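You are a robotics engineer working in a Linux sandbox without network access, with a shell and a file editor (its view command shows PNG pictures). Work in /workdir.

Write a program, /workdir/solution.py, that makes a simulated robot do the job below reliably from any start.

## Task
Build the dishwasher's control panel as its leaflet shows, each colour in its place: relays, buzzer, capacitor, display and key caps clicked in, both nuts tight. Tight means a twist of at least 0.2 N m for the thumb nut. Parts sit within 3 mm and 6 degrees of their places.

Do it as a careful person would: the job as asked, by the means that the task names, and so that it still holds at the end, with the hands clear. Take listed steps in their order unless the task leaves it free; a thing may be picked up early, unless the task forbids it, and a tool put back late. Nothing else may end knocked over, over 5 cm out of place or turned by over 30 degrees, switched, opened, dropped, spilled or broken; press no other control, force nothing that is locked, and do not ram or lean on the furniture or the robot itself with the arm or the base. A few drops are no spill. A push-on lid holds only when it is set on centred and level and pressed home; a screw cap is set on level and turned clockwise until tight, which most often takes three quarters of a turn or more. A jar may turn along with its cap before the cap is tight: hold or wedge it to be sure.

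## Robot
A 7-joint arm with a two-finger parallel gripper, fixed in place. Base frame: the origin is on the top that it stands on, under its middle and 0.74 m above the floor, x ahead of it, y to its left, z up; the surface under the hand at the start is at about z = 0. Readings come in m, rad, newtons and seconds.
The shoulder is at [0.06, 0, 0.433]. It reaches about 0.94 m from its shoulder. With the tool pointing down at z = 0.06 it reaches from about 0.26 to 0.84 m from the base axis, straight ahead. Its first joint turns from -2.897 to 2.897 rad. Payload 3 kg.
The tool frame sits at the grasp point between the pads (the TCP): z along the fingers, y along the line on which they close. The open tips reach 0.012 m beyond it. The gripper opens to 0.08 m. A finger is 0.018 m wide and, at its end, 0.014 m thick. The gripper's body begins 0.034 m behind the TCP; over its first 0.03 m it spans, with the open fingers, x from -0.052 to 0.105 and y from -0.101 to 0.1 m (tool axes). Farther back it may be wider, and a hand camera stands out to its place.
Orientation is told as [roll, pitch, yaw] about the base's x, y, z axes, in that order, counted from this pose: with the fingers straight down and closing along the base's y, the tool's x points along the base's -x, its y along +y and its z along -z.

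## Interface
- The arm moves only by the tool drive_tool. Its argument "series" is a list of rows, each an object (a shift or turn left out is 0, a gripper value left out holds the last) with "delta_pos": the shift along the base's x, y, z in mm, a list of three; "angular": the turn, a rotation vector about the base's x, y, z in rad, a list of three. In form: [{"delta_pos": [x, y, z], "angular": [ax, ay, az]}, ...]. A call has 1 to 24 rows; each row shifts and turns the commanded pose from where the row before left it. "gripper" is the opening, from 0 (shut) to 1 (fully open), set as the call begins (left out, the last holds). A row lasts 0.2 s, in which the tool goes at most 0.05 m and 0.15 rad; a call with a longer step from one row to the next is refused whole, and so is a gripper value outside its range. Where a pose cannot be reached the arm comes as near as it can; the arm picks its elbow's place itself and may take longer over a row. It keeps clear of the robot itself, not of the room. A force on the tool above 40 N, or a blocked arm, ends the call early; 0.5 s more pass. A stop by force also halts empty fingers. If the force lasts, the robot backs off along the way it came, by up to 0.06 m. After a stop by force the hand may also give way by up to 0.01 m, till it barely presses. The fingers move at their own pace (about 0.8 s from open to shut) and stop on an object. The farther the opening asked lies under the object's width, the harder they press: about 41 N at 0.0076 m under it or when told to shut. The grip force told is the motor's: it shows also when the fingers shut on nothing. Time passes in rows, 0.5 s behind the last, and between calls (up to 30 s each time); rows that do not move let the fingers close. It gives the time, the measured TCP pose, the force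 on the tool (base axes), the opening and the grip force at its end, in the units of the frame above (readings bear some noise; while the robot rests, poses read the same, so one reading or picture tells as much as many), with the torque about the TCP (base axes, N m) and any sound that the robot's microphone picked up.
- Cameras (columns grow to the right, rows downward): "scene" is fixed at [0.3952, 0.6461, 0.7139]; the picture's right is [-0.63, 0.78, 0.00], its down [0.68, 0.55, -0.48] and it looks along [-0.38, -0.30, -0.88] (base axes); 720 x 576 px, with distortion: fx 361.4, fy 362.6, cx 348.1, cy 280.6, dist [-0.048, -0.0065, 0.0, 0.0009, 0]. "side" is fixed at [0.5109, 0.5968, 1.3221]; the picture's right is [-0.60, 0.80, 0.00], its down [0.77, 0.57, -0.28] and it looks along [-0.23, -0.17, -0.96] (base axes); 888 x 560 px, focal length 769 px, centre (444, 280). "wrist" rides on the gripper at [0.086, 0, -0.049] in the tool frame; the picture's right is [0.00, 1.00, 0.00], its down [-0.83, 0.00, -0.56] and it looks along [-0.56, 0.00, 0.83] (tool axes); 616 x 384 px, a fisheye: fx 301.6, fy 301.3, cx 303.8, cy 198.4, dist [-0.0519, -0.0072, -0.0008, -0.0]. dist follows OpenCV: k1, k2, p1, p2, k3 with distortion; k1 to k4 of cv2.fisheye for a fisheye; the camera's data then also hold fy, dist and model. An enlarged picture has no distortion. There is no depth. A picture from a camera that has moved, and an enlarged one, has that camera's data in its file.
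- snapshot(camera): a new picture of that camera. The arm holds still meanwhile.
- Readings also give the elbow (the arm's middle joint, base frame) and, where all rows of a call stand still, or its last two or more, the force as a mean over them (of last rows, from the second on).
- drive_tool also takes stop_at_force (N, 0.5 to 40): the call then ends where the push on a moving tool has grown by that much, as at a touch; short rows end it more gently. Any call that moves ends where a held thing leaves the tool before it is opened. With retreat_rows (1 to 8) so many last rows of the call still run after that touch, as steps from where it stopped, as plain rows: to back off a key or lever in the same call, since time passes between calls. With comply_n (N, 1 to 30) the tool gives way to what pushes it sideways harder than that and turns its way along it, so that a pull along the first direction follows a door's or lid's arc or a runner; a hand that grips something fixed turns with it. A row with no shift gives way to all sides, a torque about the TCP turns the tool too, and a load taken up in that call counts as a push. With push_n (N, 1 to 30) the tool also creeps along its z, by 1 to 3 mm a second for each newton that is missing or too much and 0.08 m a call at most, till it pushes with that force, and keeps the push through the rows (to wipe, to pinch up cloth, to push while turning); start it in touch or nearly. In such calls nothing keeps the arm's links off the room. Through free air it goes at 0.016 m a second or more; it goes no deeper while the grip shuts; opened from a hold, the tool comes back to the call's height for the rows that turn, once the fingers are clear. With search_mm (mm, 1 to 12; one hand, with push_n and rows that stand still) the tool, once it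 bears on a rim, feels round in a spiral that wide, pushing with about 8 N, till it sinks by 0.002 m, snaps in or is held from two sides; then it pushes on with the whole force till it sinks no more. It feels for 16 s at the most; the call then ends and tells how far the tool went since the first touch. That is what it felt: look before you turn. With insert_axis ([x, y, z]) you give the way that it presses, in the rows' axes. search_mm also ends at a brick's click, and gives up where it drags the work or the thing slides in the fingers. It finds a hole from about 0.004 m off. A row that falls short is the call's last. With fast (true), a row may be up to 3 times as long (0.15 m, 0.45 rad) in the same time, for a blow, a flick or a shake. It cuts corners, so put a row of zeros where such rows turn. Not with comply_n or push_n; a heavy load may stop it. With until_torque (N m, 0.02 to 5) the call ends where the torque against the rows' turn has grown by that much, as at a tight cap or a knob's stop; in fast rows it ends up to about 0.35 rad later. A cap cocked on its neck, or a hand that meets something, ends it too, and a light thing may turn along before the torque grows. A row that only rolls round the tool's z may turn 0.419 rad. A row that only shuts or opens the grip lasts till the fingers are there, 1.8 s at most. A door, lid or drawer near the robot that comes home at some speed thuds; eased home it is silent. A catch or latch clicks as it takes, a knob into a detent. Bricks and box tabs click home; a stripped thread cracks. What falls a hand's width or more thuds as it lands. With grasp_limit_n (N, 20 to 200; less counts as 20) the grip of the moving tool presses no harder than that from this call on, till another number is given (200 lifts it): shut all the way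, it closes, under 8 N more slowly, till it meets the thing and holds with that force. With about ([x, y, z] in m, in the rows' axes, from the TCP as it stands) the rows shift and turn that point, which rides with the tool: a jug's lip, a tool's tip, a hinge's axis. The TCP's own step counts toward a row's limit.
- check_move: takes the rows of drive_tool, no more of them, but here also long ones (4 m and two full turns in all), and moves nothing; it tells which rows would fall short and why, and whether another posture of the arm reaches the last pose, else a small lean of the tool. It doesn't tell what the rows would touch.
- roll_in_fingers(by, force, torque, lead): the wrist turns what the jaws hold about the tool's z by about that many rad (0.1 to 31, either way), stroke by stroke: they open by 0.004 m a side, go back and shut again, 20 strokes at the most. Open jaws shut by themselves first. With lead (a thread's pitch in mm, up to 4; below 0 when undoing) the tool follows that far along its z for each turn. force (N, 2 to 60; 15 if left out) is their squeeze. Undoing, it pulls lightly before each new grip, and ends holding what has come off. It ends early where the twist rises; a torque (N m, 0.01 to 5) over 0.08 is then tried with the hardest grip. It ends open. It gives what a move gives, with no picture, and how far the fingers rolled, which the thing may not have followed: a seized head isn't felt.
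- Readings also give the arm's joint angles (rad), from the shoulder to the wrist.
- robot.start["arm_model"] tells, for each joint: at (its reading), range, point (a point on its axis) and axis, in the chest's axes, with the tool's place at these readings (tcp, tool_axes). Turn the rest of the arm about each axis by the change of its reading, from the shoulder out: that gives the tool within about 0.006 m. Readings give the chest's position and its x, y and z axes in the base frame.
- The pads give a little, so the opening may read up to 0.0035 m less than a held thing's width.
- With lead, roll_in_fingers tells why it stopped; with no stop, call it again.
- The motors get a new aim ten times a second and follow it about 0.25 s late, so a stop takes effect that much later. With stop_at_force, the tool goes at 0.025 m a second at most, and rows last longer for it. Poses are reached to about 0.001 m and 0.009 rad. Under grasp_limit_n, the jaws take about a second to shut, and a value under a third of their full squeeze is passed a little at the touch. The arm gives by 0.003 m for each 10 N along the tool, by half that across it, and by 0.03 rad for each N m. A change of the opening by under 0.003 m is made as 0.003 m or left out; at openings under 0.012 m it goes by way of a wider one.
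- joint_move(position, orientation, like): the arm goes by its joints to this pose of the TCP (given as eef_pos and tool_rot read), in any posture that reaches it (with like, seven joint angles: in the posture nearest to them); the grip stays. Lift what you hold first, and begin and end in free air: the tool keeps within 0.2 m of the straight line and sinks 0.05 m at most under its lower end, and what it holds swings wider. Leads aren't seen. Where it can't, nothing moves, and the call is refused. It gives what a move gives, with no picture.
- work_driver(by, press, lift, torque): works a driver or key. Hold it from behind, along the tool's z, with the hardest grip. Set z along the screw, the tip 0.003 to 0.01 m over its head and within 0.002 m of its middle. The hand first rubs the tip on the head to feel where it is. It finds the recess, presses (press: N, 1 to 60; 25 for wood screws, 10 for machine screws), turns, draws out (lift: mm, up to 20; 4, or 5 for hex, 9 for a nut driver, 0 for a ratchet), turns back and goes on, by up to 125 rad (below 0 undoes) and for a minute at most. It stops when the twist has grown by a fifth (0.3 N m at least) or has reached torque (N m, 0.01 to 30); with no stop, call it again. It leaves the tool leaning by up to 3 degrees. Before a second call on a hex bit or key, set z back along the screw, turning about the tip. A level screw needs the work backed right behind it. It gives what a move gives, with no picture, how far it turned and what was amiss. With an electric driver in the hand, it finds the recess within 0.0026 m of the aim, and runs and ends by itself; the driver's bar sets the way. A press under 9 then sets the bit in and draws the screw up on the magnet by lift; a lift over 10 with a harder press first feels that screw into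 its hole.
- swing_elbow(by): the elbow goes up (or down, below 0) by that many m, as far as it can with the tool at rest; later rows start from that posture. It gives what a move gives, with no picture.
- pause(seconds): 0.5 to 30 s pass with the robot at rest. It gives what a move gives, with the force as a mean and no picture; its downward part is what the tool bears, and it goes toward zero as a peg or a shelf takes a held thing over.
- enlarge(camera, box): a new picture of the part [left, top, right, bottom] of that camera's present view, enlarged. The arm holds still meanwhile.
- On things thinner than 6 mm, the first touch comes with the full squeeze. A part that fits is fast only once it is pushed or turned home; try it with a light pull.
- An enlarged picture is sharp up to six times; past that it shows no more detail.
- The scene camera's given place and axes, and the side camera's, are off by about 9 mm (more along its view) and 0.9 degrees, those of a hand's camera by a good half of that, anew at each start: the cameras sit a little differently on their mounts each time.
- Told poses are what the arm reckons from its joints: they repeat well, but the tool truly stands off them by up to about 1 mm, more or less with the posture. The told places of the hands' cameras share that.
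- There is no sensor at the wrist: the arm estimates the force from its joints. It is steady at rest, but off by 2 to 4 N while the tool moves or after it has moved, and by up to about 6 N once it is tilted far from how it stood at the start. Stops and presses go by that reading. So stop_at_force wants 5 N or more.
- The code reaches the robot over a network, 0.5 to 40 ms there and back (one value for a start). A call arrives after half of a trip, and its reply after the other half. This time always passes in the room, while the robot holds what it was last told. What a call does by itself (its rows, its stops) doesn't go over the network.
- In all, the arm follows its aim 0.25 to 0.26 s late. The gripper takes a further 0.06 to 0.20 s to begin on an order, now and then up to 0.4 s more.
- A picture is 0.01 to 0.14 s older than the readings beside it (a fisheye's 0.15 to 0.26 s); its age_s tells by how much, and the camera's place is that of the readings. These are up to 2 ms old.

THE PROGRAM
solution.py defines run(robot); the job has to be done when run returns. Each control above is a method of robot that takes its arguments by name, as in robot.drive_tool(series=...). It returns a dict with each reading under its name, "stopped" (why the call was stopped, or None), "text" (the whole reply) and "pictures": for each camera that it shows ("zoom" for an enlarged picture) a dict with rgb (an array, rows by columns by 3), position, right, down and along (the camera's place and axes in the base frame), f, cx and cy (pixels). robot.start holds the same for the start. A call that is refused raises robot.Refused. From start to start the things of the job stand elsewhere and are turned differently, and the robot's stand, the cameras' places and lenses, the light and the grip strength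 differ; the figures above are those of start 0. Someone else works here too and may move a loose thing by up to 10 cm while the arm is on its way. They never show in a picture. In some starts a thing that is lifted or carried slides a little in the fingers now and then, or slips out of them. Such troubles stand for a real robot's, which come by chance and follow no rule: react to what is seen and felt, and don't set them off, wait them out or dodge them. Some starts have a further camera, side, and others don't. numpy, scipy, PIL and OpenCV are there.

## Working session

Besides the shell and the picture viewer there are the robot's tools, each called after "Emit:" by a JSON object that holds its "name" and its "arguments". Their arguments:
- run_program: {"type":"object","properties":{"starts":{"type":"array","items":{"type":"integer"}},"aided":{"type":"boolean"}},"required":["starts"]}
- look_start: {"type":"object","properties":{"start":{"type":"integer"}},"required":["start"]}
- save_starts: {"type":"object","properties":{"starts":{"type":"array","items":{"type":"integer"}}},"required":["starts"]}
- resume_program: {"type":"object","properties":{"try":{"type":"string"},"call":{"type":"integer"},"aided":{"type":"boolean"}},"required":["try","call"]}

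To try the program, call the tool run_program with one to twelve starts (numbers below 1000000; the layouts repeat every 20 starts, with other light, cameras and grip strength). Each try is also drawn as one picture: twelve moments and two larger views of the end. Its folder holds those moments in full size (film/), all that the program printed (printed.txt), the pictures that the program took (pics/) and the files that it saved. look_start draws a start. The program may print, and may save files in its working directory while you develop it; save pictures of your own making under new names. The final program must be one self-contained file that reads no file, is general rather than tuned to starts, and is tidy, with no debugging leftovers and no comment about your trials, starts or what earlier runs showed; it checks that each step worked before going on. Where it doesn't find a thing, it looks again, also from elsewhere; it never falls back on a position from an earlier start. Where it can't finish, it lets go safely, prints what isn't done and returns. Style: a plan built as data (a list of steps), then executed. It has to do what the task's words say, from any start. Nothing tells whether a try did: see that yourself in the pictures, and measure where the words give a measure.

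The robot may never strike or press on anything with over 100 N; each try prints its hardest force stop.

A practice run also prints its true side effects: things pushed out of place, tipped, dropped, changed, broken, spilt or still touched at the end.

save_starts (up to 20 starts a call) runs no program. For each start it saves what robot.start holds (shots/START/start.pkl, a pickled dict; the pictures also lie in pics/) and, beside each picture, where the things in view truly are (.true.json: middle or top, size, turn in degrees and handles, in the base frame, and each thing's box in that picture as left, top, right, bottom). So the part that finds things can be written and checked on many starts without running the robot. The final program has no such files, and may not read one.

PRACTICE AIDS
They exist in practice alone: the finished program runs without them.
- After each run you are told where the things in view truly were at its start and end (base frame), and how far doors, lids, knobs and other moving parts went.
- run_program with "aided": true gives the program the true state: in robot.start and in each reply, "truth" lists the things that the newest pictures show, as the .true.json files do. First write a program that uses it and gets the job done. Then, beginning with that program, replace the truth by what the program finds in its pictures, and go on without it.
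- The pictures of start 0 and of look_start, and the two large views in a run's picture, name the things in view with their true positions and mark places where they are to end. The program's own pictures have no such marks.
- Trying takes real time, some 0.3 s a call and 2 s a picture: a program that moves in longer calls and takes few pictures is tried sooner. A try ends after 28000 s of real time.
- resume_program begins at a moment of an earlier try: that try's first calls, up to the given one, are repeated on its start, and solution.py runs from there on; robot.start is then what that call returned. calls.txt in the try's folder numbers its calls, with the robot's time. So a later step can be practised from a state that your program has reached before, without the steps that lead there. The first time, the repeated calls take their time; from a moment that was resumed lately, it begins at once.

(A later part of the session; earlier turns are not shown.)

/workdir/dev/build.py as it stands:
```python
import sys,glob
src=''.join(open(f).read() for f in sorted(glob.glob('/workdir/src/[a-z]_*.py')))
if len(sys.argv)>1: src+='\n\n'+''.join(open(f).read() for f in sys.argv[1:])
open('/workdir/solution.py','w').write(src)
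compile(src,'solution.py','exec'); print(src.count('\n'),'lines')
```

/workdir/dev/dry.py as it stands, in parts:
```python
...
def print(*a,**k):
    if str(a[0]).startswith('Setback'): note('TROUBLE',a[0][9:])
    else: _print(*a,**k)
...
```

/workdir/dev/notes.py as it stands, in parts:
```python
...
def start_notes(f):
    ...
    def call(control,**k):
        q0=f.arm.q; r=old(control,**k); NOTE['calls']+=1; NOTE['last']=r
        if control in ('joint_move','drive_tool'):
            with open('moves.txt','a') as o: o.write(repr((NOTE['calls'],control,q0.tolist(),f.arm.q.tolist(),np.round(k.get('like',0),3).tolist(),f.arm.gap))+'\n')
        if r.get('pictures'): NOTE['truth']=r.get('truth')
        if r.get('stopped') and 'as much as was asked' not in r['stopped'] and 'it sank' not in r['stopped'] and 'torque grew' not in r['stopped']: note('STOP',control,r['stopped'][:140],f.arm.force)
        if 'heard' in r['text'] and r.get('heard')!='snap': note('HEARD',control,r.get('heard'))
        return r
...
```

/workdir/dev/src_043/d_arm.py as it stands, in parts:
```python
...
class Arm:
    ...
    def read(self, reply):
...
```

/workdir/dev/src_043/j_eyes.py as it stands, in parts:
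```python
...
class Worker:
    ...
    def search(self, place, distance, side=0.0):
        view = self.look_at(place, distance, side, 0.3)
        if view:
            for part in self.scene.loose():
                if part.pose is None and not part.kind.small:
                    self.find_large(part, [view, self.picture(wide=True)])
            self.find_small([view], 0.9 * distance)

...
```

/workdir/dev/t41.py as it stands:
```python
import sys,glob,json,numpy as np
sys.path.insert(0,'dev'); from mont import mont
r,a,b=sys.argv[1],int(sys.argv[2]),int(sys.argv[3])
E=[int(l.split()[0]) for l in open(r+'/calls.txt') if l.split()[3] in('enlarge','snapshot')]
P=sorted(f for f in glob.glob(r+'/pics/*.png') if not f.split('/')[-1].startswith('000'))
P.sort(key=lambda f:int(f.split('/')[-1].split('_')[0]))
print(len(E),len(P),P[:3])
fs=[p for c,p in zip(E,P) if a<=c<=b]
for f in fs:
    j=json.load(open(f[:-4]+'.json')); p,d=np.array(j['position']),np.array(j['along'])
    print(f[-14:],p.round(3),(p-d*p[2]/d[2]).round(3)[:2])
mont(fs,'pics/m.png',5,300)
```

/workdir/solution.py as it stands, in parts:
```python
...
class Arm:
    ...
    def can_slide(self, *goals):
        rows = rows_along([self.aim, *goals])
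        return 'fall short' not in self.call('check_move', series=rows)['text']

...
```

```bash
cd /workdir; export OMP_NUM_THREADS=1 OPENBLAS_NUM_THREADS=1; python3 dev/build.py dev/notes.py; awk '$1>=70 && $1<=300 {print $1,$2,$4}' runs/044_start177/calls.txt | sed 's/joint_move/J/; s/drive_tool/D/; s/check_move/C/; s/pause/p/; s/enlarge/E/' | awk '{if($3!=p||$3=="E"){printf " %s:%s",$1,$3}; p=$3}' | fold -w 200; echo; python3 dev/t41.py runs/044_start177 70 290
```

```text
2168 lines
 70:J 78:C 79:p 80:E 81:D 90:J 91:C 92:D 96:J 98:C 99:D 104:J 122:C 123:p 124:E 125:D 129:J 134:D 135:J 139:C 140:p 141:E 142:D 147:J 148:C 149:p 150:E 151:D 155:J 156:C 157:p 158:E 159:D 164:J 165:C 
166:p 167:E 168:D 172:J 173:C 174:p 175:E 176:D 181:J 182:C 183:p 184:E 185:D 189:J 190:C 191:p 192:E 193:D 198:J 199:C 200:p 201:E 202:D 206:J 207:C 208:p 209:E 210:D 215:J 216:C 217:p 218:E 219:D 22
3:J 224:C 225:p 226:E 227:D 232:J 233:C 234:p 235:E 236:D 240:J 241:C 242:p 243:E 244:D 249:J 250:C 251:p 252:E 253:D 257:J 258:C 259:p 260:E 261:D 266:J 267:C 268:p 269:E 270:D 274:J 275:C 276:p 277:
E 278:D 283:J 284:C 285:p 286:E 287:D 291:J 294:C 295:p 296:E 297:D
121 121 ['runs/044_start177/pics/004_wrist.png', 'runs/044_start177/pics/009_zoom.png', 'runs/044_start177/pics/014_zoom.png']
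s/097_zoom.png [ 0.242 -0.25   0.118] [ 0.185 -0.193]
s/148_zoom.png [0.438 0.076 0.154] [0.427 0.115]
s/168_zoom.png [0.357 0.048 0.104] [0.425 0.067]
s/178_zoom.png [0.357 0.048 0.104] [0.425 0.066]
s/187_zoom.png [0.356 0.048 0.104] [0.425 0.066]
s/196_zoom.png [0.357 0.048 0.104] [0.425 0.066]
s/205_zoom.png [0.358 0.048 0.104] [0.426 0.066]
s/215_zoom.png [0.357 0.048 0.105] [0.426 0.066]
s/223_zoom.png [0.357 0.048 0.105] [0.426 0.066]
s/233_zoom.png [0.357 0.049 0.105] [0.425 0.067]
s/242_zoom.png [0.356 0.048 0.104] [0.425 0.066]
s/251_zoom.png [0.357 0.048 0.105] [0.426 0.067]
s/260_zoom.png [0.358 0.048 0.104] [0.427 0.066]
s/270_zoom.png [0.357 0.048 0.105] [0.426 0.067]
s/278_zoom.png [0.358 0.048 0.104] [0.426 0.066]
s/288_zoom.png [0.357 0.048 0.105] [0.426 0.067]
s/296_zoom.png [0.357 0.048 0.104] [0.425 0.066]
s/306_zoom.png [0.357 0.048 0.104] [0.425 0.066]
s/314_zoom.png [0.358 0.048 0.104] [0.426 0.066]
s/324_zoom.png [0.356 0.048 0.105] [0.425 0.067]
```

View /workdir/pics/m.png

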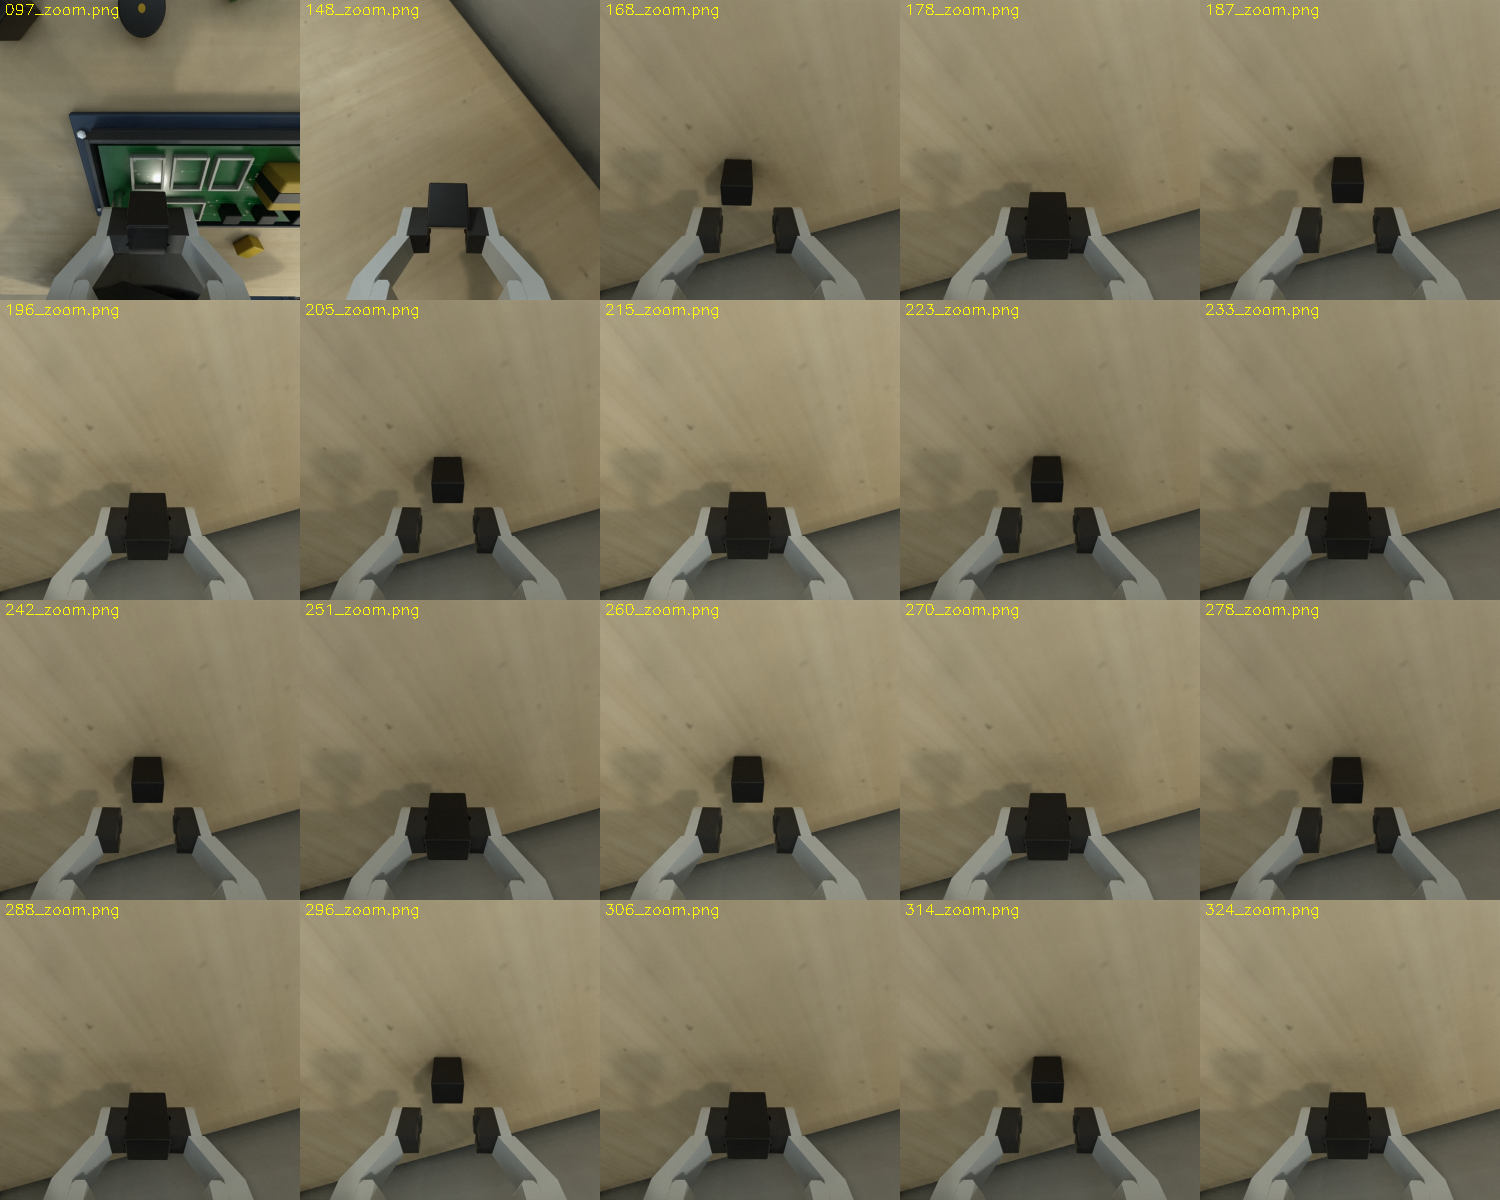

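Emit:
{"name": "run_program", "arguments": {"starts": [177,176], "aided": true}}

```text
start 177: the program ran to its end; ended at 2143 s after 1483 calls; force stops 5, the hardest at 68 N; side effects: none; picture: runs/045_start177/film.png
truly, at the start (base frame, m): circuit board middle [0.277, 0.013, 0.012], turned 136.0 degrees; panel fascia middle [-0.202, -0.374, 0.021], turned -159.0 degrees; black relay middle [0.433, -0.195, 0.011], turned -127.0 degrees; blue relay middle [0.298, -0.299, 0.011], turned 28.0 degrees; orange relay middle [0.488, -0.082, 0.011], turned -8.0 degrees; display module middle [0.315, -0.21, 0.012], turned -9.0 degrees; round buzzer middle [0.251, -0.255, 0.008], turned 46.0 degrees; brown capacitor middle [0.381, -0.109, 0.007], turned 151.0 degrees; red key cap middle [0.116, -0.431, 0.008], turned 35.0 degrees; white key cap middle [0.0, -0.706, 0.008], turned -155.0 degrees; yellow key cap middle [-0.012, -0.183, 0.008], turned 17.0 degrees; purple key cap middle [0.184, -0.436, 0.008], turned 153.0 degrees; green key cap middle [0.228, -0.305, 0.008], turned 169.0 degrees; thumb nut middle [0.198, -0.35, 0.008], turned -175.0 degrees; thumb nut middle [0.047, -0.534, 0.008], turned -102.0 degrees; panel leaflet middle [0.333, -0.475, 0.133], turned -135.0 degrees
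truly, at the end (base frame, m): circuit board middle [0.102, -0.242, 0.03], turned -135.0 degrees; panel fascia middle [0.102, -0.242, 0.045], turned -135.0 degrees; black relay middle [0.183, -0.191, 0.031], turned 45.0 degrees; blue relay middle [0.162, -0.212, 0.031], turned 45.0 degrees; orange relay middle [0.141, -0.233, 0.031], turned -134.0 degrees; display module middle [0.136, -0.175, 0.033], turned -135.0 degrees; red key cap middle [0.101, -0.211, 0.047], turned 45.0 degrees; white key cap middle [0.08, -0.232, 0.047], turned -135.0 degrees; yellow key cap middle [0.059, -0.253, 0.047], turned -134.0 degrees; purple key cap middle [0.037, -0.274, 0.047], turned -134.0 degrees; green key cap middle [0.016, -0.295, 0.047], turned 45.0 degrees; thumb nut middle [0.182, -0.156, 0.058], turned 44.0 degrees; thumb nut middle [0.03, -0.339, 0.057], turned 110.0 degrees; panel leaflet middle [0.335, -0.476, 0.133], turned -135.0 degrees
Setback: the display does not click in this way round.
Setback: the yellow key cap does not click in this way round.
Setback: the purple key cap does not click in this way round.
Setback: the green key cap does not click in this way round.
The control panel is built.

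start 176: the program ran to its end; ended at 2145 s after 1389 calls; force stops 0; side effects: none; picture: runs/045_start176/film.png
truly, at the start (base frame, m): circuit board middle [0.129, 0.768, 0.012], turned 89.0 degrees; panel fascia middle [0.204, 0.028, 0.021], turned -90.0 degrees; black relay middle [0.375, 0.431, 0.011], turned 128.0 degrees; blue relay middle [0.35, 0.486, 0.011], turned -44.0 degrees; orange relay middle [0.394, 0.617, 0.011], turned 19.0 degrees; display module middle [0.125, 0.402, 0.012], turned -26.0 degrees; round buzzer middle [0.411, 0.678, 0.008], turned 95.0 degrees; brown capacitor middle [0.535, 0.679, 0.007], turned -6.0 degrees; red key cap middle [0.396, 0.334, 0.008], turned 0.0 degrees; white key cap middle [0.398, 0.182, 0.008], turned 6.0 degrees; yellow key cap middle [0.205, 0.197, 0.008], turned -35.0 degrees; purple key cap middle [0.425, 0.381, 0.008], turned 23.0 degrees; green key cap middle [0.347, 0.323, 0.008], turned 153.0 degrees; thumb nut middle [0.506, 0.056, 0.008], turned -89.0 degrees; thumb nut middle [0.403, 0.236, 0.008], turned 113.0 degrees; panel leaflet middle [0.561, 0.41, 0.133], turned -90.0 degrees
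truly, at the end (base frame, m): circuit board middle [0.244, 0.4, 0.03], turned -90.0 degrees; panel fascia middle [0.244, 0.4, 0.045], turned -90.0 degrees; black relay middle [0.265, 0.494, 0.031], turned 90.0 degrees; blue relay middle [0.265, 0.464, 0.031], turned 90.0 degrees; orange relay middle [0.265, 0.434, 0.031], turned -90.0 degrees; display module middle [0.221, 0.472, 0.033], turned -90.0 degrees; round buzzer middle [0.265, 0.354, 0.029], turned -145.0 degrees; red key cap middle [0.221, 0.422, 0.047], turned -89.0 degrees; white key cap middle [0.221, 0.392, 0.047], turned 88.0 degrees; yellow key cap middle [0.221, 0.362, 0.047], turned 90.0 degrees; purple key cap middle [0.221, 0.332, 0.047], turned -91.0 degrees; green key cap middle [0.221, 0.302, 0.047], turned 89.0 degrees; thumb nut middle [0.261, 0.282, 0.057], turned 171.0 degrees; thumb nut middle [0.239, 0.518, 0.058], turned 21.0 degrees; panel leaflet middle [0.567, 0.413, 0.133], turned -89.0 degrees
Setback: the capacitor could not be brought to its seat.
Setback: the purple key cap does not click in this way round.
The control panel is built.
```

```bash
cd /workdir && cp dev/solution_044.py solution.py && wc solution.py && grep -nE "note\(|pickle|open\(|truth|np\.load|imread|imwrite" solution.py; python3 -m py_compile solution.py && echo compiled; ls runs | tail -20; echo; grep -n -B3 " STOP " runs/045_start177/log.txt | cut -c1-260 | head -80
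```

```text
  2092  12438 101974 solution.py
compiled
043_start145
043_start149
043_start161
043_start162
043_start163
043_start168
044_start172
044_start173
044_start174
044_start175
044_start176
044_start177
044_start178
044_start179
044_start180
044_start181
044_start182
044_start183
045_start176
045_start177

33-c84  lower black relay 0.003  [-0.  -0.2  4.5]mm [ 0. -0. -0.]deg [0.4 0.3 3.9]
34-c85  feel it sank and bears again, or is held from t -0.7 False [ 0.7 -0.1  2.6]
35-c88  lower black relay 0.003 stopped in row 4: th [ 0.3 -0.7  6.4]mm [-0.  -0.   0.1]deg [0.9 1.  1.2]
36:c89  STOP drive_tool stopped in row 3: the force on the tool passed its limit at 68 N (the readings are from after the stop); the commanded pose is now the measu [ 0.5 -0.7 -0.3]
37-c89  feel the force on the tool passed its limit at  -4.3 False [ 0.5 -0.7 -0.3]
38-c90  lower black relay 0.003  [ 0.3 -1.5  1.9]mm [-0.1 -0.1  0.1]deg [ 1.4 -1.   1.2]
39-c90  down [ 0.3 -1.5  1.9]mm [-0.1 -0.1  0.1]deg False
40:c97  STOP drive_tool stopped in row 11: the force on the tool passed its limit at 46 N (the readings are from after the stop); the commanded pose is now the meas [ 0.1 -0.2  2.5]
--
229-c811  drift 0.7709 [ 2.5 -0.6]
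230-c813  lower red key cap 0.008  [-0.1  0.   7. ]mm [ 0.3  0.1 -0.1]deg [0.2 0.8 0.7]
231-c813  down [-0.1  0.   7. ]mm [ 0.3  0.1 -0.1]deg False
232:c823  STOP drive_tool stopped in row 11: the force on the tool passed its limit at 63 N (the readings are from after the stop); the commanded pose is now the meas [-1.5 -1.   1.7]
233-c823  press stopped in row 11: the force on the tool passed its limit at [0.3 0.3 1.3]mm [ 0.2 -0.2  0. ]deg [-1.5 -1.   1.7]
234:c824  STOP drive_tool stopped in row 1: the force on the tool passed its limit at 48 N (the readings are from after the stop); the commanded pose is now the measu [0.  0.4 1.4]
--
307-c1080  drift 0.5929 [ 1.8 -1.2]
308-c1082  lower yellow key cap 0.008  [0.4 0.1 7.7]mm [ 0.  -0.   0.1]deg [-0.1 -0.2 -0.5]
309-c1082  down [0.4 0.1 7.7]mm [ 0.  -0.   0.1]deg False
310:c1090  STOP drive_tool stopped in row 12: the force on the tool passed its limit at 40 N (the readings are from after the stop); the commanded pose is now the meas [-0.1  1.1  1.1]
```

```bash
cd /workdir && cat runs/045_start177/printed.txt | head -40; echo ----; cat runs/045_start176/printed.txt | head -40; echo ---; cat runs/044_start177/printed.txt | head -60; cat dev/show.sh
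```

```text
Setback: the display does not click in this way round.
Setback: the yellow key cap does not click in this way round.
Setback: the purple key cap does not click in this way round.
Setback: the green key cap does not click in this way round.
The control panel is built.
----
Setback: the capacitor could not be brought to its seat.
Setback: the purple key cap does not click in this way round.
The control panel is built.
---
Setback: the black relay does not click in this way round.
Setback: the arm was held up on its way.
Setback: the black relay does not click in this way round.
Setback: the arm was held up on its way.
Setback: the hand met something on its way to the black relay.
Setback: the red key cap does not click in this way round.
Setback: the hand met something on its way to the yellow key cap.
Setback: the purple key cap does not click in this way round.
Setback: the green key cap does not click in this way round.
The control panel is built.
show () 
{ 
    awk -v a=$2 -v b=$3 '{n=substr($1,2)+0} n>=a&&n<=b' runs/${R:-032}_start$1/log.txt | grep -v "REFUSED\|  grasp\|  fallen" | sed -E 's/ +/ /g; s/\[ /[/g; s/ \]/]/g; s/-?0\. /0 /g; s/-?0\.\]/0]/g; s/stopped in row/row/; s/the force on the tool/F/' | cut -c1-${4:-150}
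}
```

```bash
cd /workdir && . dev/show.sh; R=045 show 177 60 130 200; echo; sed -n 78,100p runs/045_start177/calls.txt | cut -c1-330; ls dev/src* -d; ls dev/src
```

```text
c62 #4 refit black relay 1.008 [1. 0.1 0]mm [0 0 0.4]deg
c66 grip black relay 0.0192 0.02 [0 -0.2 -0.3]mm [0 0 0]deg
c82 #5 in hand black relay 0.7346 [-2.6 -0.7 0.9]mm [0 4.2 0]deg
c82 drift 0.7013 [1.7 -0.2]
c84 lower black relay 0.003 [0 -0.2 4.5]mm [0 0 0]deg [0.4 0.3 3.9]
c85 feel it sank and bears again, or is held from t -0.7 False [0.7 -0.1 2.6]
c88 lower black relay 0.003 row 4: th [0.3 -0.7 6.4]mm [0 0 0.1]deg [0.9 1. 1.2]
c89 STOP drive_tool row 3: F passed its limit at 68 N (the readings are from after the stop); the commanded pose is now the measu [0.5 -0.7 -0.3]
c89 feel F passed its limit at -4.3 False [0.5 -0.7 -0.3]
c90 lower black relay 0.003 [0.3 -1.5 1.9]mm [-0.1 -0.1 0.1]deg [1.4 -1. 1.2]
c90 down [0.3 -1.5 1.9]mm [-0.1 -0.1 0.1]deg False
c97 STOP drive_tool row 11: F passed its limit at 46 N (the readings are from after the stop); the commanded pose is now the meas [0.1 -0.2 2.5]
c97 press row 11: F passed its limit at [0.2 -0.5 1.]mm [-0.1 0.1 -0.1]deg [0.1 -0.2 2.5]
c98 clicked black relay True 
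c103 #6 refit blue relay 0.9982 [0.5 -1.2 0.1]mm [0 0 1.2]deg
c107 grip blue relay 0.027 0.028 [0.1 -0.5 1.]mm [0.2 0 -0.2]deg
c118 #7 in hand blue relay 0.9622 [-0.1 0.6 -0.7]mm [0 0 0]deg
c118 drift 0.7784 [1. 0]
c120 lower blue relay 0 row 15: t [0.2 0 1.4]mm [-0.1 0.1 0.1]deg [1.5 -0.6 0.8]
c120 down [0.2 0 1.4]mm [-0.1 0.1 0.1]deg False
c127 press row 19: F changed by as much [-0.4 -0.3 0.9]mm [-0.1 0.2 0]deg [-1.5 -1.1 2.6]
c128 clicked blue relay True 

78 117.8 s joint_move
79 118.8 s joint_move
80 118.8 s check_move
81 119.8 s pause
82 119.8 s enlarge
83 120.9 s drive_tool
84 124.4 s drive_tool
85 129.3 s drive_tool
86 130.0 s drive_tool
87 130.8 s drive_tool
88 132.1 s drive_tool
89 138.8 s drive_tool
90 139.5 s drive_tool
91 140.5 s drive_tool
92 142.0 s drive_tool
93 143.1 s drive_tool
94 145.4 s joint_move
95 145.4 s check_move
96 147.7 s drive_tool
97 150.4 s drive_tool
98 151.9 s drive_tool
99 153.8 s drive_tool
100 155.2 s joint_move
dev/src_033
dev/src_034
dev/src_039
dev/src_040
dev/src_040pre
dev/src_043ls: cannot access 'dev/src': No such file or directory
```

```bash
cd /workdir && cat dev/src/k_work.py
```

```text
cat: dev/src/k_work.py: No such file or directory
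```

```bash
cd /workdir && cat dev/ed.py; cat dev/final.py; ls dev/src_043; cat dev/src_043/k_work.py
```

```text
def path(f): return '/workdir/'+(f if '.' in f else 'src/'+f+'.py')
def sub(f,a,b,n=1):
    f=path(f); s=open(f).read(); assert a in s,(f,a); open(f,'w').write(s.replace(a,b))
def cut(f,a,b,new):
    f=path(f); s=open(f).read(); i=s.index(a); j=s.index(b,i+1) if b else len(s); open(f,'w').write(s[:i]+new+s[j:])
import glob,re
src=''.join(open(f).read() for f in sorted(glob.glob('/workdir/src/[a-z]_*.py')))
keep=[l for l in src.split('\n') if not re.search(r"\bnote\(|dump_fallen\(|start_notes\(|after_survey\(|part\.score = |self\.force = ",l)]
src='\n'.join(keep); compile(src,'solution.py','exec')
open('/workdir/solution.py','w').write(src); print(src.count('\n'),'lines')
a_geom.py
b_kin.py
c_route.py
d_arm.py
e_view.py
f_things.py
g_find.py
h_scene.py
i_plan.py
j_eyes.py
k_work.py
z_main.py


# ---------------------------------------------------------------- handling parts

TOUCH = 8.0
SNAP_FORCE = 30.0
NUT_OPENING = 0.034
NUT_TORQUE = 0.3
TIGHT_PLAY = 35 * DEG
MOST_TURNING = 65.0
DARINGS = np.array([0, 0, 0, 0, 0, 0.7, 0.7, 1.4, 1.4, 2, 2]) * MM


class Fitter(Worker):
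    """Takes parts, turns them upright and mounts them."""

    def refit(self, part):
        """Trues the poses of a lying part and its neighbours by a close picture; tells whether it lies as was thought."""
        if part.kind.small and part.aloft():
            return True
        old, view = part.pose, self.picture()
        seen = self.find_small([view], 0.11, np.r_[old[:2, 3], 0])
        if not part.kind.small:
            play = [0.004, 0.004, 0.0003, 0, 0, 0.02] + part.tumbled * np.array([0, 0, 0.002, 0.02, 0.02, 0])
            pose, match = fit(part.kind.shape, [self.screens(view, part)], old, play, 0.008)
            part.score = match
            if match > 0.45:
                part.pose, seen = pose, [part]
        note('refit', part.name, part.score if part in seen else 0, between(old, part.pose), view=view, shapes=[(part.kind.shape, part.pose)])
        way, spin = between(old, part.pose)
        hidden = part.kind.small and view.sees(carry(old, part.kind.points)).mean() < 0.4
        if part not in seen and not hidden:
            part.lose()
        elif norm(way) < 0.008 and norm(spin) < 0.2:
            return True
        self.planner.barred.append(self.arm.aim)
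        return False

    def reach(self, stance):
        self.travel(stance.q)
        if not self.arm.can_slide(stance.tool):
            self.planner.barred.append(stance.tool)
            raise Trouble('the arm cannot go down there')

    def take(self, part, move):
        """Grips the part as planned and lifts it; tells False if the part was not as expected."""
        self.arm.jaws(move.width + JAW_PLAY + 0.003)
        self.reach(move.pick)
        if not self.refit(part):
            return False
        tool = part.pose @ move.grasp
        hover = shift(*(move.pick.hover - move.pick.tool)[:3, 3]) @ tool
        obstacles = self.scene.obstacles(*[part] * part.kind.small) + TABLE
        for play in (0.012, 0.008, JAW_PLAY):
            gap = self.planner.body(move.width + play).clearance(blend(hover, tool, np.linspace(0, 1, 6)), obstacles).min()
            if gap > LEAST_GAP:
                break
        if gap < 0:
            return False
        self.arm.jaws(move.width + play)
        self.slide(hover)
        self.way_out = hover
        if not self.slide(tool, 0.003, stop_at_force=TOUCH) and norm(between(self.arm.pose, tool)[0]) > 0.002:
            self.planner.barred.append(tool)
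            part.lose()
            raise Trouble(f'the hand met something on its way to the {part.name}')
        self.arm.jaws(0)
        note('grip', part.name, self.arm.gap, move.width, between(tool, self.arm.pose))
        grasp = inverse(part.pose) @ self.arm.pose @ shift(y=-(inverse(tool) @ self.arm.pose)[Y, 3])
        if self.arm.gap < move.width - 0.0025 and abs(move.grasp[:3, Y]).max() < 0.97:
            grasp = squared(part.kind, grasp, self.arm.gap)
        if abs(self.arm.gap + 0.001 - np.ptp(part.kind.held_points @ grasp[:3, Y])) > 0.0028:
            part.lose()
            raise Trouble(f'the grip on the {part.name} is not as planned')
        self.held, self.grasp, self.width = part, grasp, self.arm.gap
        self.lift(part, tool, hover)
        return True

    def lift(self, part, tool, hover):
        """Lifts the gripped part; one that is stuck is let go again, to be pulled a little harder in another grip."""
        pose = self.arm.pose @ inverse(self.grasp)
        self.lie = settled(part.kind, pose)
        self.slide(hover, 0.0015 if part.aloft() else 0.005, stop_at_force=part.pull)
        if 'force' in self.arm.stopped:
            note('stuck', part.name, part.pull, between(tool, self.arm.pose), self.arm.force)
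            part.pull = min(part.pull + 5, SNAP_FORCE)
            self.planner.barred.append(tool)
            self.slide(tool, 0.002, stop_at_force=TOUCH)
            self.let_go(pose)
            raise Trouble(f'the {part.name} is stuck')
        self.way_out = None

    def see_grasp(self, view):
        """Trues the pose of the held part in the fingers, taking it to have slid only if the picture clearly says so."""
        part, best = self.held, (0.45, self.held.pose)
        self.screens(view, part)
        doubts = np.arange(3) * (0.1 if part.kind.small else 0.05)
        for doubt, (along, down, spin) in zip(doubts, ((0.1, 0.3, 0.001), (1.5, 3, 0.001), (4, 5, 0.15))):
            play = [along * MM, 0.5 * MM, down * MM, 0.003, spin, 0.003]
            pose, match = fit(part.kind.shape, [view], part.pose, play, 0.002 + 1.5 * down * MM, self.arm.pose)
            note('  grasp', doubt, match, between(inverse(self.grasp), inverse(self.arm.pose) @ pose))
            if match - doubt > best[0]:
                best = (match - doubt, pose)
        note('in hand', part.name, best[0], between(inverse(self.grasp), inverse(self.arm.pose) @ best[1]), view=view, shapes=[(part.kind.shape, best[1])])
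        sight = (best[1][:3, 3] - view.eye) / norm(best[1][:3, 3] - view.eye)
        depths = np.linspace(-0.008, 0.008, 81)
        ways = (best[1] - part.pose)[:3, 3] + np.outer(depths, sight)
        ways -= np.outer(ways @ self.arm.pose[:3, Y], self.arm.pose[:3, Y])
        oddness = ((norm(ways[:, :2]) / 0.8) ** 2 + (ways[:, Z] / np.where(ways[:, Z] < 0, 2, 0.7)) ** 2
                   + (depths * norm(part.kind.points).max() / 0.04) ** 2)
        part.pose = shift(*(part.pose - best[1])[:3, 3] + ways[np.argmin(oddness)]) @ best[1]
        self.grasp = inverse(part.pose) @ self.arm.pose

    def let_go(self, pose):
        """Opens the fingers a little and leaves the held part at this pose."""
        part, self.held = self.held, None
        part.pose = pose
        self.arm.jaws(self.arm.gap + JAW_PLAY + 0.001)
        self.back_off()

    def back_off(self):
        if self.way_out is not None:
            way_out, self.way_out = self.way_out, None
            self.slide(way_out, 0.006)

    def set_down(self, place):
        """Carries the held part to a stance on the table and leaves it there."""
        part = self.held
        self.reach(place)
        view = self.picture()
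        self.see_grasp(view)
        self.find_small([view], 0.11, place.tool[:3, 3] * [1, 1, 0])
        landed = part.kind.grounded(place.tool @ inverse(self.grasp))
        if self.body().clearance(place.tool[None], self.scene.obstacles(part))[0] < 0:
            raise Trouble(f'the spot for the {part.name} is taken')
        self.way_out = place.hover
        self.slide(shift(z=-0.001) @ landed @ self.grasp, 0.002, stop_at_force=TOUCH)
        note('set down', part.name, self.arm.stopped[:20], between(landed, part.pose), round(np.arccos(abs(part.pose[Z, :3]).max()) / DEG))
        if part.pose[Z, 3] > landed[Z, 3] + 0.006:
            self.planner.barred.append(place.tool)
            raise Trouble(f'the {part.name} met something on its way down')
        pose = settled(part.kind, part.pose)
        if pose[Z, Z] < -0.9 and part.ends_alike():
            pose = pose @ turn(X, np.pi)
        self.let_go(pose)

    def shift_part(self, part, move):
        if self.take(part, move):
            self.set_down(move.place)

    def rake(self, part, rake):
        self.arm.jaws(rake.opening)
        self.reach(rake.start)
        old = part.pose
        if not self.refit(part):
            return
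        tool = shift(*(part.pose - old)[:3, 3]) @ rake.start.tool
        self.way_out = rake.start.hover
        if not self.slide(tool, 0.003, stop_at_force=TOUCH) and not rake.on_top:
            self.planner.barred.append(tool)
            raise Trouble(f'the fingers found no room behind the {part.name}')
        if rake.on_top:
            self.slide(shift(z=-0.008) @ tool, 0.001, stop_at_force=TOUCH)
            tool = shift(z=-0.0015) @ self.arm.pose
            self.slide(tool)
        self.slide(shift(*rake.stroke) @ tool, 0.003, stop_at_force=15)
        note('rake', part.name, rake.on_top, rake.opening, rake.stroke * 1000, between(tool, self.arm.pose), self.arm.force)
        part.pose = shift(*(self.arm.pose - tool)[:2, 3]) @ part.pose
        rise = (rake.start.hover - rake.start.tool)[:3, 3]
        self.way_out = shift(*rise - 0.003 * rake.stroke / norm(rake.stroke)) @ self.arm.pose
        self.back_off()
        part.lose()

    def make_way(self, part, plan):
        """Does one thing toward a grip that suits the part's seat."""
        planner = self.planner
        lying = part.pose[Z, Z] < 0.9
        move = lying and planner.to_stand(part) or part.kind.small and planner.aside(part)
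        if move:
            return self.shift_part(part, move)
        near = sorted((other for other in self.scene.loose() if other is not part and other.pose is not None),
                      key=lambda other: part.boxes().distance(other.pose[:3, 3]).min())[:4]
        for count in range(1, len(near) + 1):
            if plan(near[:count]) or part.kind.small and planner.aside(part, near[:count]):
                move = planner.aside(near[count - 1])
                if move:
                    return self.shift_part(near[count - 1], move)
        old, chosen = part.pose, None
        for rake in list(itertools.islice(planner.rakes(part), 12)):
            part.pose = shift(*0.8 * rake.stroke) @ old
            works = plan(near) or planner.aside(part, near)
            part.pose, chosen = old, rake if works or not chosen else chosen
            if works:
                break
        if chosen is None:
            return planner.barred.clear()
        swept = shift(*np.outer(np.linspace(0, 1, 6), chosen.stroke).T)
        for other in near:
            move = part.boxes().clearance(swept, other.boxes()).min() < 0.002 and planner.aside(other)
            if move:
                return self.shift_part(other, move)
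        return self.rake(part, chosen)

    def bring(self, part, lifts, rises):
        """Takes the part and holds it over its seat; gives the transfer."""
        plan = lambda without=(): self.planner.to_seat(part, lifts, rises, without)
        for daring in DARINGS:
            self.planner.daring = daring
            if part.pose is None:
                self.locate(part)
            move = None if part.kind.small and part.aloft() else plan()
            if move is None:
                self.make_way(part, plan)
            elif self.take(part, move):
                self.planner.daring, self.arm.snapped = 0.0, False
                self.reach(move.place)
                return move
        raise Trouble(f'the {part.name} could not be brought to its seat')

    def drift(self, view, seat):
        """How far off its place a picture shows a seat, told by the board or fascia that it lies in."""
        *under, base = [part for part in self.scene.parts if part.mounted and not part.kind.small]
        pose, match = fit(base.kind.shape, [self.screens(view, base, *under)], base.pose,
                          [0.002, 0.002, 0.0002, 0, 0, 0.003], 0.004, self.scene.panel)
        note('drift', match, (pose @ inverse(base.pose) @ seat - seat)[:2, 3] * 1000)
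        return (pose @ inverse(base.pose) @ seat - seat)[:2, 3] * (match > 0.4)

    def line_up(self, part, move):
        """Looks at the held part; gives its pose at its seat."""
        view, seat = self.picture(), self.scene.panel @ part.seat
        self.see_grasp(view)
        if part.kind.small and part.kind is not NUT:
            part.pose = shift(*-self.drift(view, seat)) @ part.pose
        self.grasp = inverse(part.pose) @ self.arm.pose @ shift(x=-part.kind.parallax)
        return seat @ turn(Z, heading(inverse(seat) @ move.goal))

    def hover_at(self, pose):
        """Brings the held part to this pose, which is then the way out."""
        self.slide(pose @ self.grasp)
        self.way_out = self.arm.aim

    def feel_in(self, search):
        """Pushes the held part lightly down and feels round for its seat; tells whether it went in."""
        rim = self.arm.pose[Z, 3]
        self.arm.call('drive_tool', series=still(3), push_n=10, search_mm=search, insert_axis=[0, 0, -1], stop_at_force=25)
        self.arm.aim = self.arm.pose
        note('feel', self.arm.stopped[18:60], (self.arm.pose[Z, 3] - rim) * 1000, self.arm.snapped, self.arm.force)
        self.check_grip()
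        return self.arm.pose[Z, 3] < rim - 0.002

    def lower(self, seat, lift, entry):
        """Lowers the held part till it is by the lift short of its seat, or at least past the entry's height."""
        part, goal = self.held, shift(z=lift - 0.001) @ seat
        for search in (3, 5, None):
            self.slide(goal @ self.grasp, 0.002, stop_at_force=TOUCH)
            note('lower', part.name, lift, self.arm.stopped[:20], between(seat, part.pose), self.arm.force)
            if self.arm.snapped or part.pose[Z, 3] - seat[Z, 3] < entry:
                return
            if search:
                above = shift(z=0.004) @ self.arm.pose
                if self.feel_in(search):
                    goal = shift(z=min((goal - part.pose)[Z, 3], 0)) @ part.pose
                else:
                    self.slide(shift(z=(above - self.arm.pose)[Z, 3]) @ self.arm.pose)
                    self.slide(above)
                    goal = shift(*self.planner.chance.normal(size=2) * 0.6 * MM) @ goal
        self.planner.shunned.append(self.arm.pose)
        raise Trouble(f'the {part.name} does not go into its place')

    def inspect(self, part, play):
        """The pose at which a picture shows a part near its seat, or None."""
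        view = self.screens(self.picture(), part)
        pose, match = fit(part.kind.shape, [view], part.pose, play, 0.005, self.scene.panel)
        note('seated', part.name, match, between(self.scene.panel @ part.seat, pose), view=view, shapes=[(part.kind.shape, pose)])
        return pose if match > 0.45 else None

    def lower_onto_studs(self, part):
        entry = STUD_TOP * MM - part.seat[Z, 3] - (0.024 if part.kind is FASCIA else 0)
        rise = STUD_TOP * MM - part.seat[Z, 3] + 0.01
        move = self.bring(part, (0, 0.003), (rise,))
        seat = self.line_up(part, move)
        lift, side_step = (move.goal - seat)[Z, 3], self.planner.side_step(part)
        self.hover_at(shift(z=lift + rise) @ side_step @ seat)
        for step in (side_step, np.eye(4)):
            if not self.slide(shift(z=entry + 0.0025) @ step @ seat @ self.grasp, 0.002, stop_at_force=TOUCH):
                raise Trouble(f'the {part.name} met something over the studs')
        note('low', between(seat, part.pose))
        self.lower(seat, lift, lift + 0.004)
        self.let_go(seat)
        pose = self.inspect(part, [0.001, 0.001, 0.003, 0.01, 0.01, 0.005])
        if pose is None or abs(carry(pose, part.kind.points) - carry(seat, part.kind.points)).max() > 0.0035:
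            part.pose, part.tumbled = seat if pose is None else pose, True
            raise Trouble(f'the {part.name} does not lie flat in its place')

    def insert(self, part):
        """Sets the part into its socket."""
        is_cap = part.kind is KEY_CAP
        move = self.bring(part, (0.008, 0.004, 0) if is_cap else (0, 0.003), (0.028, 0.022))
        seat = self.line_up(part, move)
        lift = (move.goal - self.scene.panel @ part.seat)[Z, 3]
        self.hover_at(shift(z=lift + (move.place.hover - move.place.tool)[Z, 3]) @ seat)
        self.lower(seat, lift, 0.013 if is_cap else 0.0038)
        note('down', between(seat, part.pose), self.arm.snapped)
        part.in_seat = True
        self.let_go(seat)

    def click_in(self, part):
        if not part.in_seat:
            self.insert(part)
        if not self.arm.snapped:
            self.press(part)
        note('clicked', part.name, self.arm.snapped, truth_of(self, part))
        if not self.arm.snapped:
            part.top_known, part.tumbled, part.in_seat = True, True, False
            if not part.kind.mark:
                part.pose = part.pose @ turn(X, np.pi)
            raise Trouble(f'the {part.name} does not click in this way round')

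    def press(self, part):
        """Presses a part home with the shut fingers' tips."""
        top = carry(part.pose, part.kind.points)[:, Z].max()
        yaws, tilts = (v.ravel() for v in np.meshgrid(np.arange(12) * np.pi / 6, TILTS[:7]))
        edges = shift(9 * MM * np.sign(tilts), 0, -TIP)
        tools = shift(*part.pose[:2, 3], top) @ turn(Z, heading(self.scene.panel) + yaws) @ turn(Y, tilts) @ DOWN @ edges
        self.planner.postures = {}
        stance = self.planner.best_stance(tools, 3 * abs(tilts) + abs(np.sin(yaws)), hand(0), self.scene.obstacles(part),
                                          lambda tool: np.outer((0.03, 0.022), UP))
        if stance is None:
            raise Trouble(f'the {part.name} cannot be pressed')
        self.arm.jaws(0)
        self.reach(stance)
        self.way_out = stance.hover
        self.slide(shift(z=0.006) @ stance.tool, 0.003, stop_at_force=TOUCH)
        self.slide(shift(z=-0.012) @ stance.tool, 0.0007, stop_at_force=SNAP_FORCE)
        note('press', self.arm.stopped[:60], between(stance.tool, self.arm.pose), self.arm.force)
        self.back_off()

    def twist(self, part, start, angle, torque, spin_step=0.135):
        """One clockwise stroke on the nut between the fingers; tells whether the twist soon rose by the torque."""
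        self.arm.jaws(0)
        if not 0.022 < self.arm.gap < 0.029:
            part.lose()
            raise Trouble(f'the {part.name} is not between the fingers')
        self.arm.slide(shift(z=-0.0015) @ start @ turn(Z, angle), spin_step=spin_step, until_torque=torque)
        rose = 'torque grew' in self.arm.stopped and norm(between(start, self.arm.pose)[1]) < TIGHT_PLAY
        note('twist', rose, between(start, self.arm.pose), self.arm.gap, self.arm.force)
        self.arm.jaws(NUT_OPENING)
        self.arm.slide(start)
        return rose

    def screw_on(self, part):
        if not part.in_seat:
            move = self.bring(part, (0.006,), (0.028, 0.02))
            seat = self.line_up(part, move)
            self.hover_at(shift(z=0.024) @ seat)
            self.lower(seat, 0.003, 0.0105)
            self.let_go(seat)
            part.in_seat = True
        stance, angle = self.planner.turning(part, part.pose[:3, 3] + 0.0115 * UP)
        self.arm.jaws(NUT_OPENING)
        self.reach(stance)
        self.way_out = stance.hover
        self.slide(stance.tool, 0.002, stop_at_force=TOUCH)
        rises = []
        while sum(rises[-4:]) < 3 and rises.count(False) * angle < MOST_TURNING:
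            rises.append(self.twist(part, stance.tool, angle, NUT_TORQUE))
        self.twist(part, stance.tool, min(angle, 1.4), 2 * NUT_TORQUE, 0.06)
        self.back_off()
        pose = self.inspect(part, [0.0003, 0.0003, 0.004, 0, 0, 0])
        note('nut', ''.join(str(int(r)) for r in rises), truth_of(self, part))
        if pose is None:
            part.lose()
        if pose is None or pose[Z, 3] - part.pose[Z, 3] > 0.002:
            raise Trouble(f'the {part.name} is not screwed down')

    def unload(self, part):
        """Puts the held part down on a free spot, or, if none can be reached, on what is under it."""
        for _ in range(2):
            place = self.planner.unloading(part, self.grasp, self.width, self.lie)
            if place:
                return self.set_down(place)
            self.planner.barred.clear()
        self.way_out = self.arm.aim
        self.slide(shift(z=-part.pose[Z, 3]) @ self.arm.aim, 0.002, stop_at_force=TOUCH)
        self.let_go(part.pose)
        part.tumbled = True
        part.lose()

    def recover(self):
        """Gets the hand free, and puts down what it holds."""
        self.planner.daring = 0.0
        if self.way_out is not None and not self.held:
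            self.arm.jaws(self.arm.gap + JAW_PLAY)
        self.back_off()
        if self.held:
            self.unload(self.held)

    def withdraw(self):
        """Takes the hand well up and away from the work."""
        if self.scene.panel is not None:
            self.look_at(self.scene.panel[:3, 3], 0.3)
```

```bash
cd /workdir && python3 - <<'E'
import glob,re,collections
rows=[]
for f in sorted(glob.glob('runs/*/log.txt')):
    L=open(f,errors='ignore').read().split('\n')
    for i,l in enumerate(L):
        m=re.search(r' STOP (\w+).*?limit at (\d+) N',l)
        if m:
            nxt=L[i+1] if i+1<len(L) else ''
            same=nxt.split()[:1]==l.split()[:1]
            rows.append((int(m[2]),f.split('/')[1],l.split()[0],m[1],(nxt.split()[1] if same else 'after:'+' '.join(L[i-1].split()[1:2])), ' '.join(L[i-1].split()[1:5])))
print(len(rows), len(glob.glob('runs/*/log.txt')))
rows.sort(reverse=True)
for r in rows[:30]: print(r)
print(collections.Counter(r[4] for r in rows))
E
ls runs/044_start177 runs/044_start177/pics | head -20
```

```text
103 92
(129, '032_start43', 'c711', 'drive_tool', 'HEARD', 'grip white key cap')
(126, '032_start43', 'c998', 'drive_tool', 'TROUBLE', 'grip white key cap')
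(95, '028_start41', 'c322', 'drive_tool', 'feel', 'lower display 0 [-0.4')
(68, '045_start177', 'c89', 'drive_tool', 'feel', 'lower black relay 0.003')
(67, '017_start6', 'c428', 'drive_tool', 'after:press', 'press ft_force: [-1.0, -5.4,')
(66, '017_start6', 'c486', 'drive_tool', 'after:press', 'press ft_force: [-1.1, -5.5,')
(63, '045_start177', 'c823', 'drive_tool', 'press', 'down [-0.1 0. 7.')
(61, '039_start145', 'c157', 'drive_tool', 'press', 'down [-0.2 0. 1.8]mm')
(58, '031_start38', 'c98', 'drive_tool', 'press', 'lower black relay 0.003')
(57, '043_start162', 'c126', 'drive_tool', 'press', 'down [-0.3 -0.2 2.3]mm')
(55, '032_start56', 'c128', 'drive_tool', 'press', 'down [1.2 0.4 1.6]mm')
(54, '039_start159', 'c198', 'drive_tool', 'press', 'down [-0.2 0.1 2.5]mm')
(54, '038_start138', 'c433', 'drive_tool', 'press', 'down [ 0.1 -0.4')
(54, '033_start48', 'c1039', 'drive_tool', 'press', 'down [-0.3 -0.4 7.4]mm')
(53, '017_start6', 'c309', 'roll_in_fingers', 'roll', 'roll ft_force: [0.8, -0.2,')
(52, '040_start138', 'c125', 'drive_tool', 'press', 'down [0.8 0.6 3.1]mm')
(52, '039_start123', 'c171', 'drive_tool', 'press', 'down [-0. 0. 1.2]mm')
(52, '038_start133', 'c227', 'drive_tool', 'press', 'down [0.9 0.2 1.7]mm')
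(51, '043_start168', 'c85', 'drive_tool', 'press', 'down [ 0.4 -0.2')
(51, '031_start28', 'c437', 'drive_tool', 'press', 'lower display 0 [-0.9')
(51, '031_start28', 'c186', 'drive_tool', 'press', 'lower orange relay 0')
(50, '043_start161', 'c1219', 'drive_tool', 'press', 'down [-0.8 -0.1 3.7]mm')
(50, '035_start104', 'c128', 'drive_tool', 'press', 'down [ 0.4 -1.')
(49, '039_start155', 'c334', 'drive_tool', 'press', 'down [-0.3 -0.4 2.3]mm')
(49, '026_start31', 'c94', 'drive_tool', 'press', 'lower black relay 0.003')
(48, '045_start177', 'c824', 'drive_tool', 'clicked', 'press stopped in row')
(48, '043_start162', 'c168', 'drive_tool', 'press', 'down [ 0.4 -0.3')
(47, '043_start138', 'c101', 'drive_tool', 'press', 'down [ 0.3 -0.')
(47, '040_start102', 'c179', 'drive_tool', 'press', 'down [-0.2 0.4 2.6]mm')
(46, '045_start177', 'c97', 'drive_tool', 'press', 'down [ 0.3 -1.5')
Counter({'press': 77, 'feel': 11, 'TROUBLE': 2, 'after:press': 2, 'clicked': 2, 'lower': 2, 'set': 2, 'HEARD': 1, 'roll': 1, 'stuck': 1, 'after:twist': 1, 'after:set': 1})
runs/044_start177:
calls.txt
film
film.png
pics
printed.txt
solution.py

runs/044_start177/pics:
000_scene.json
000_scene.png
000_side.json
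000_side.png
000_wrist.json
000_wrist.png
004_wrist.json
004_wrist.png
009_zoom.json
009_zoom.png
014_zoom.json
```

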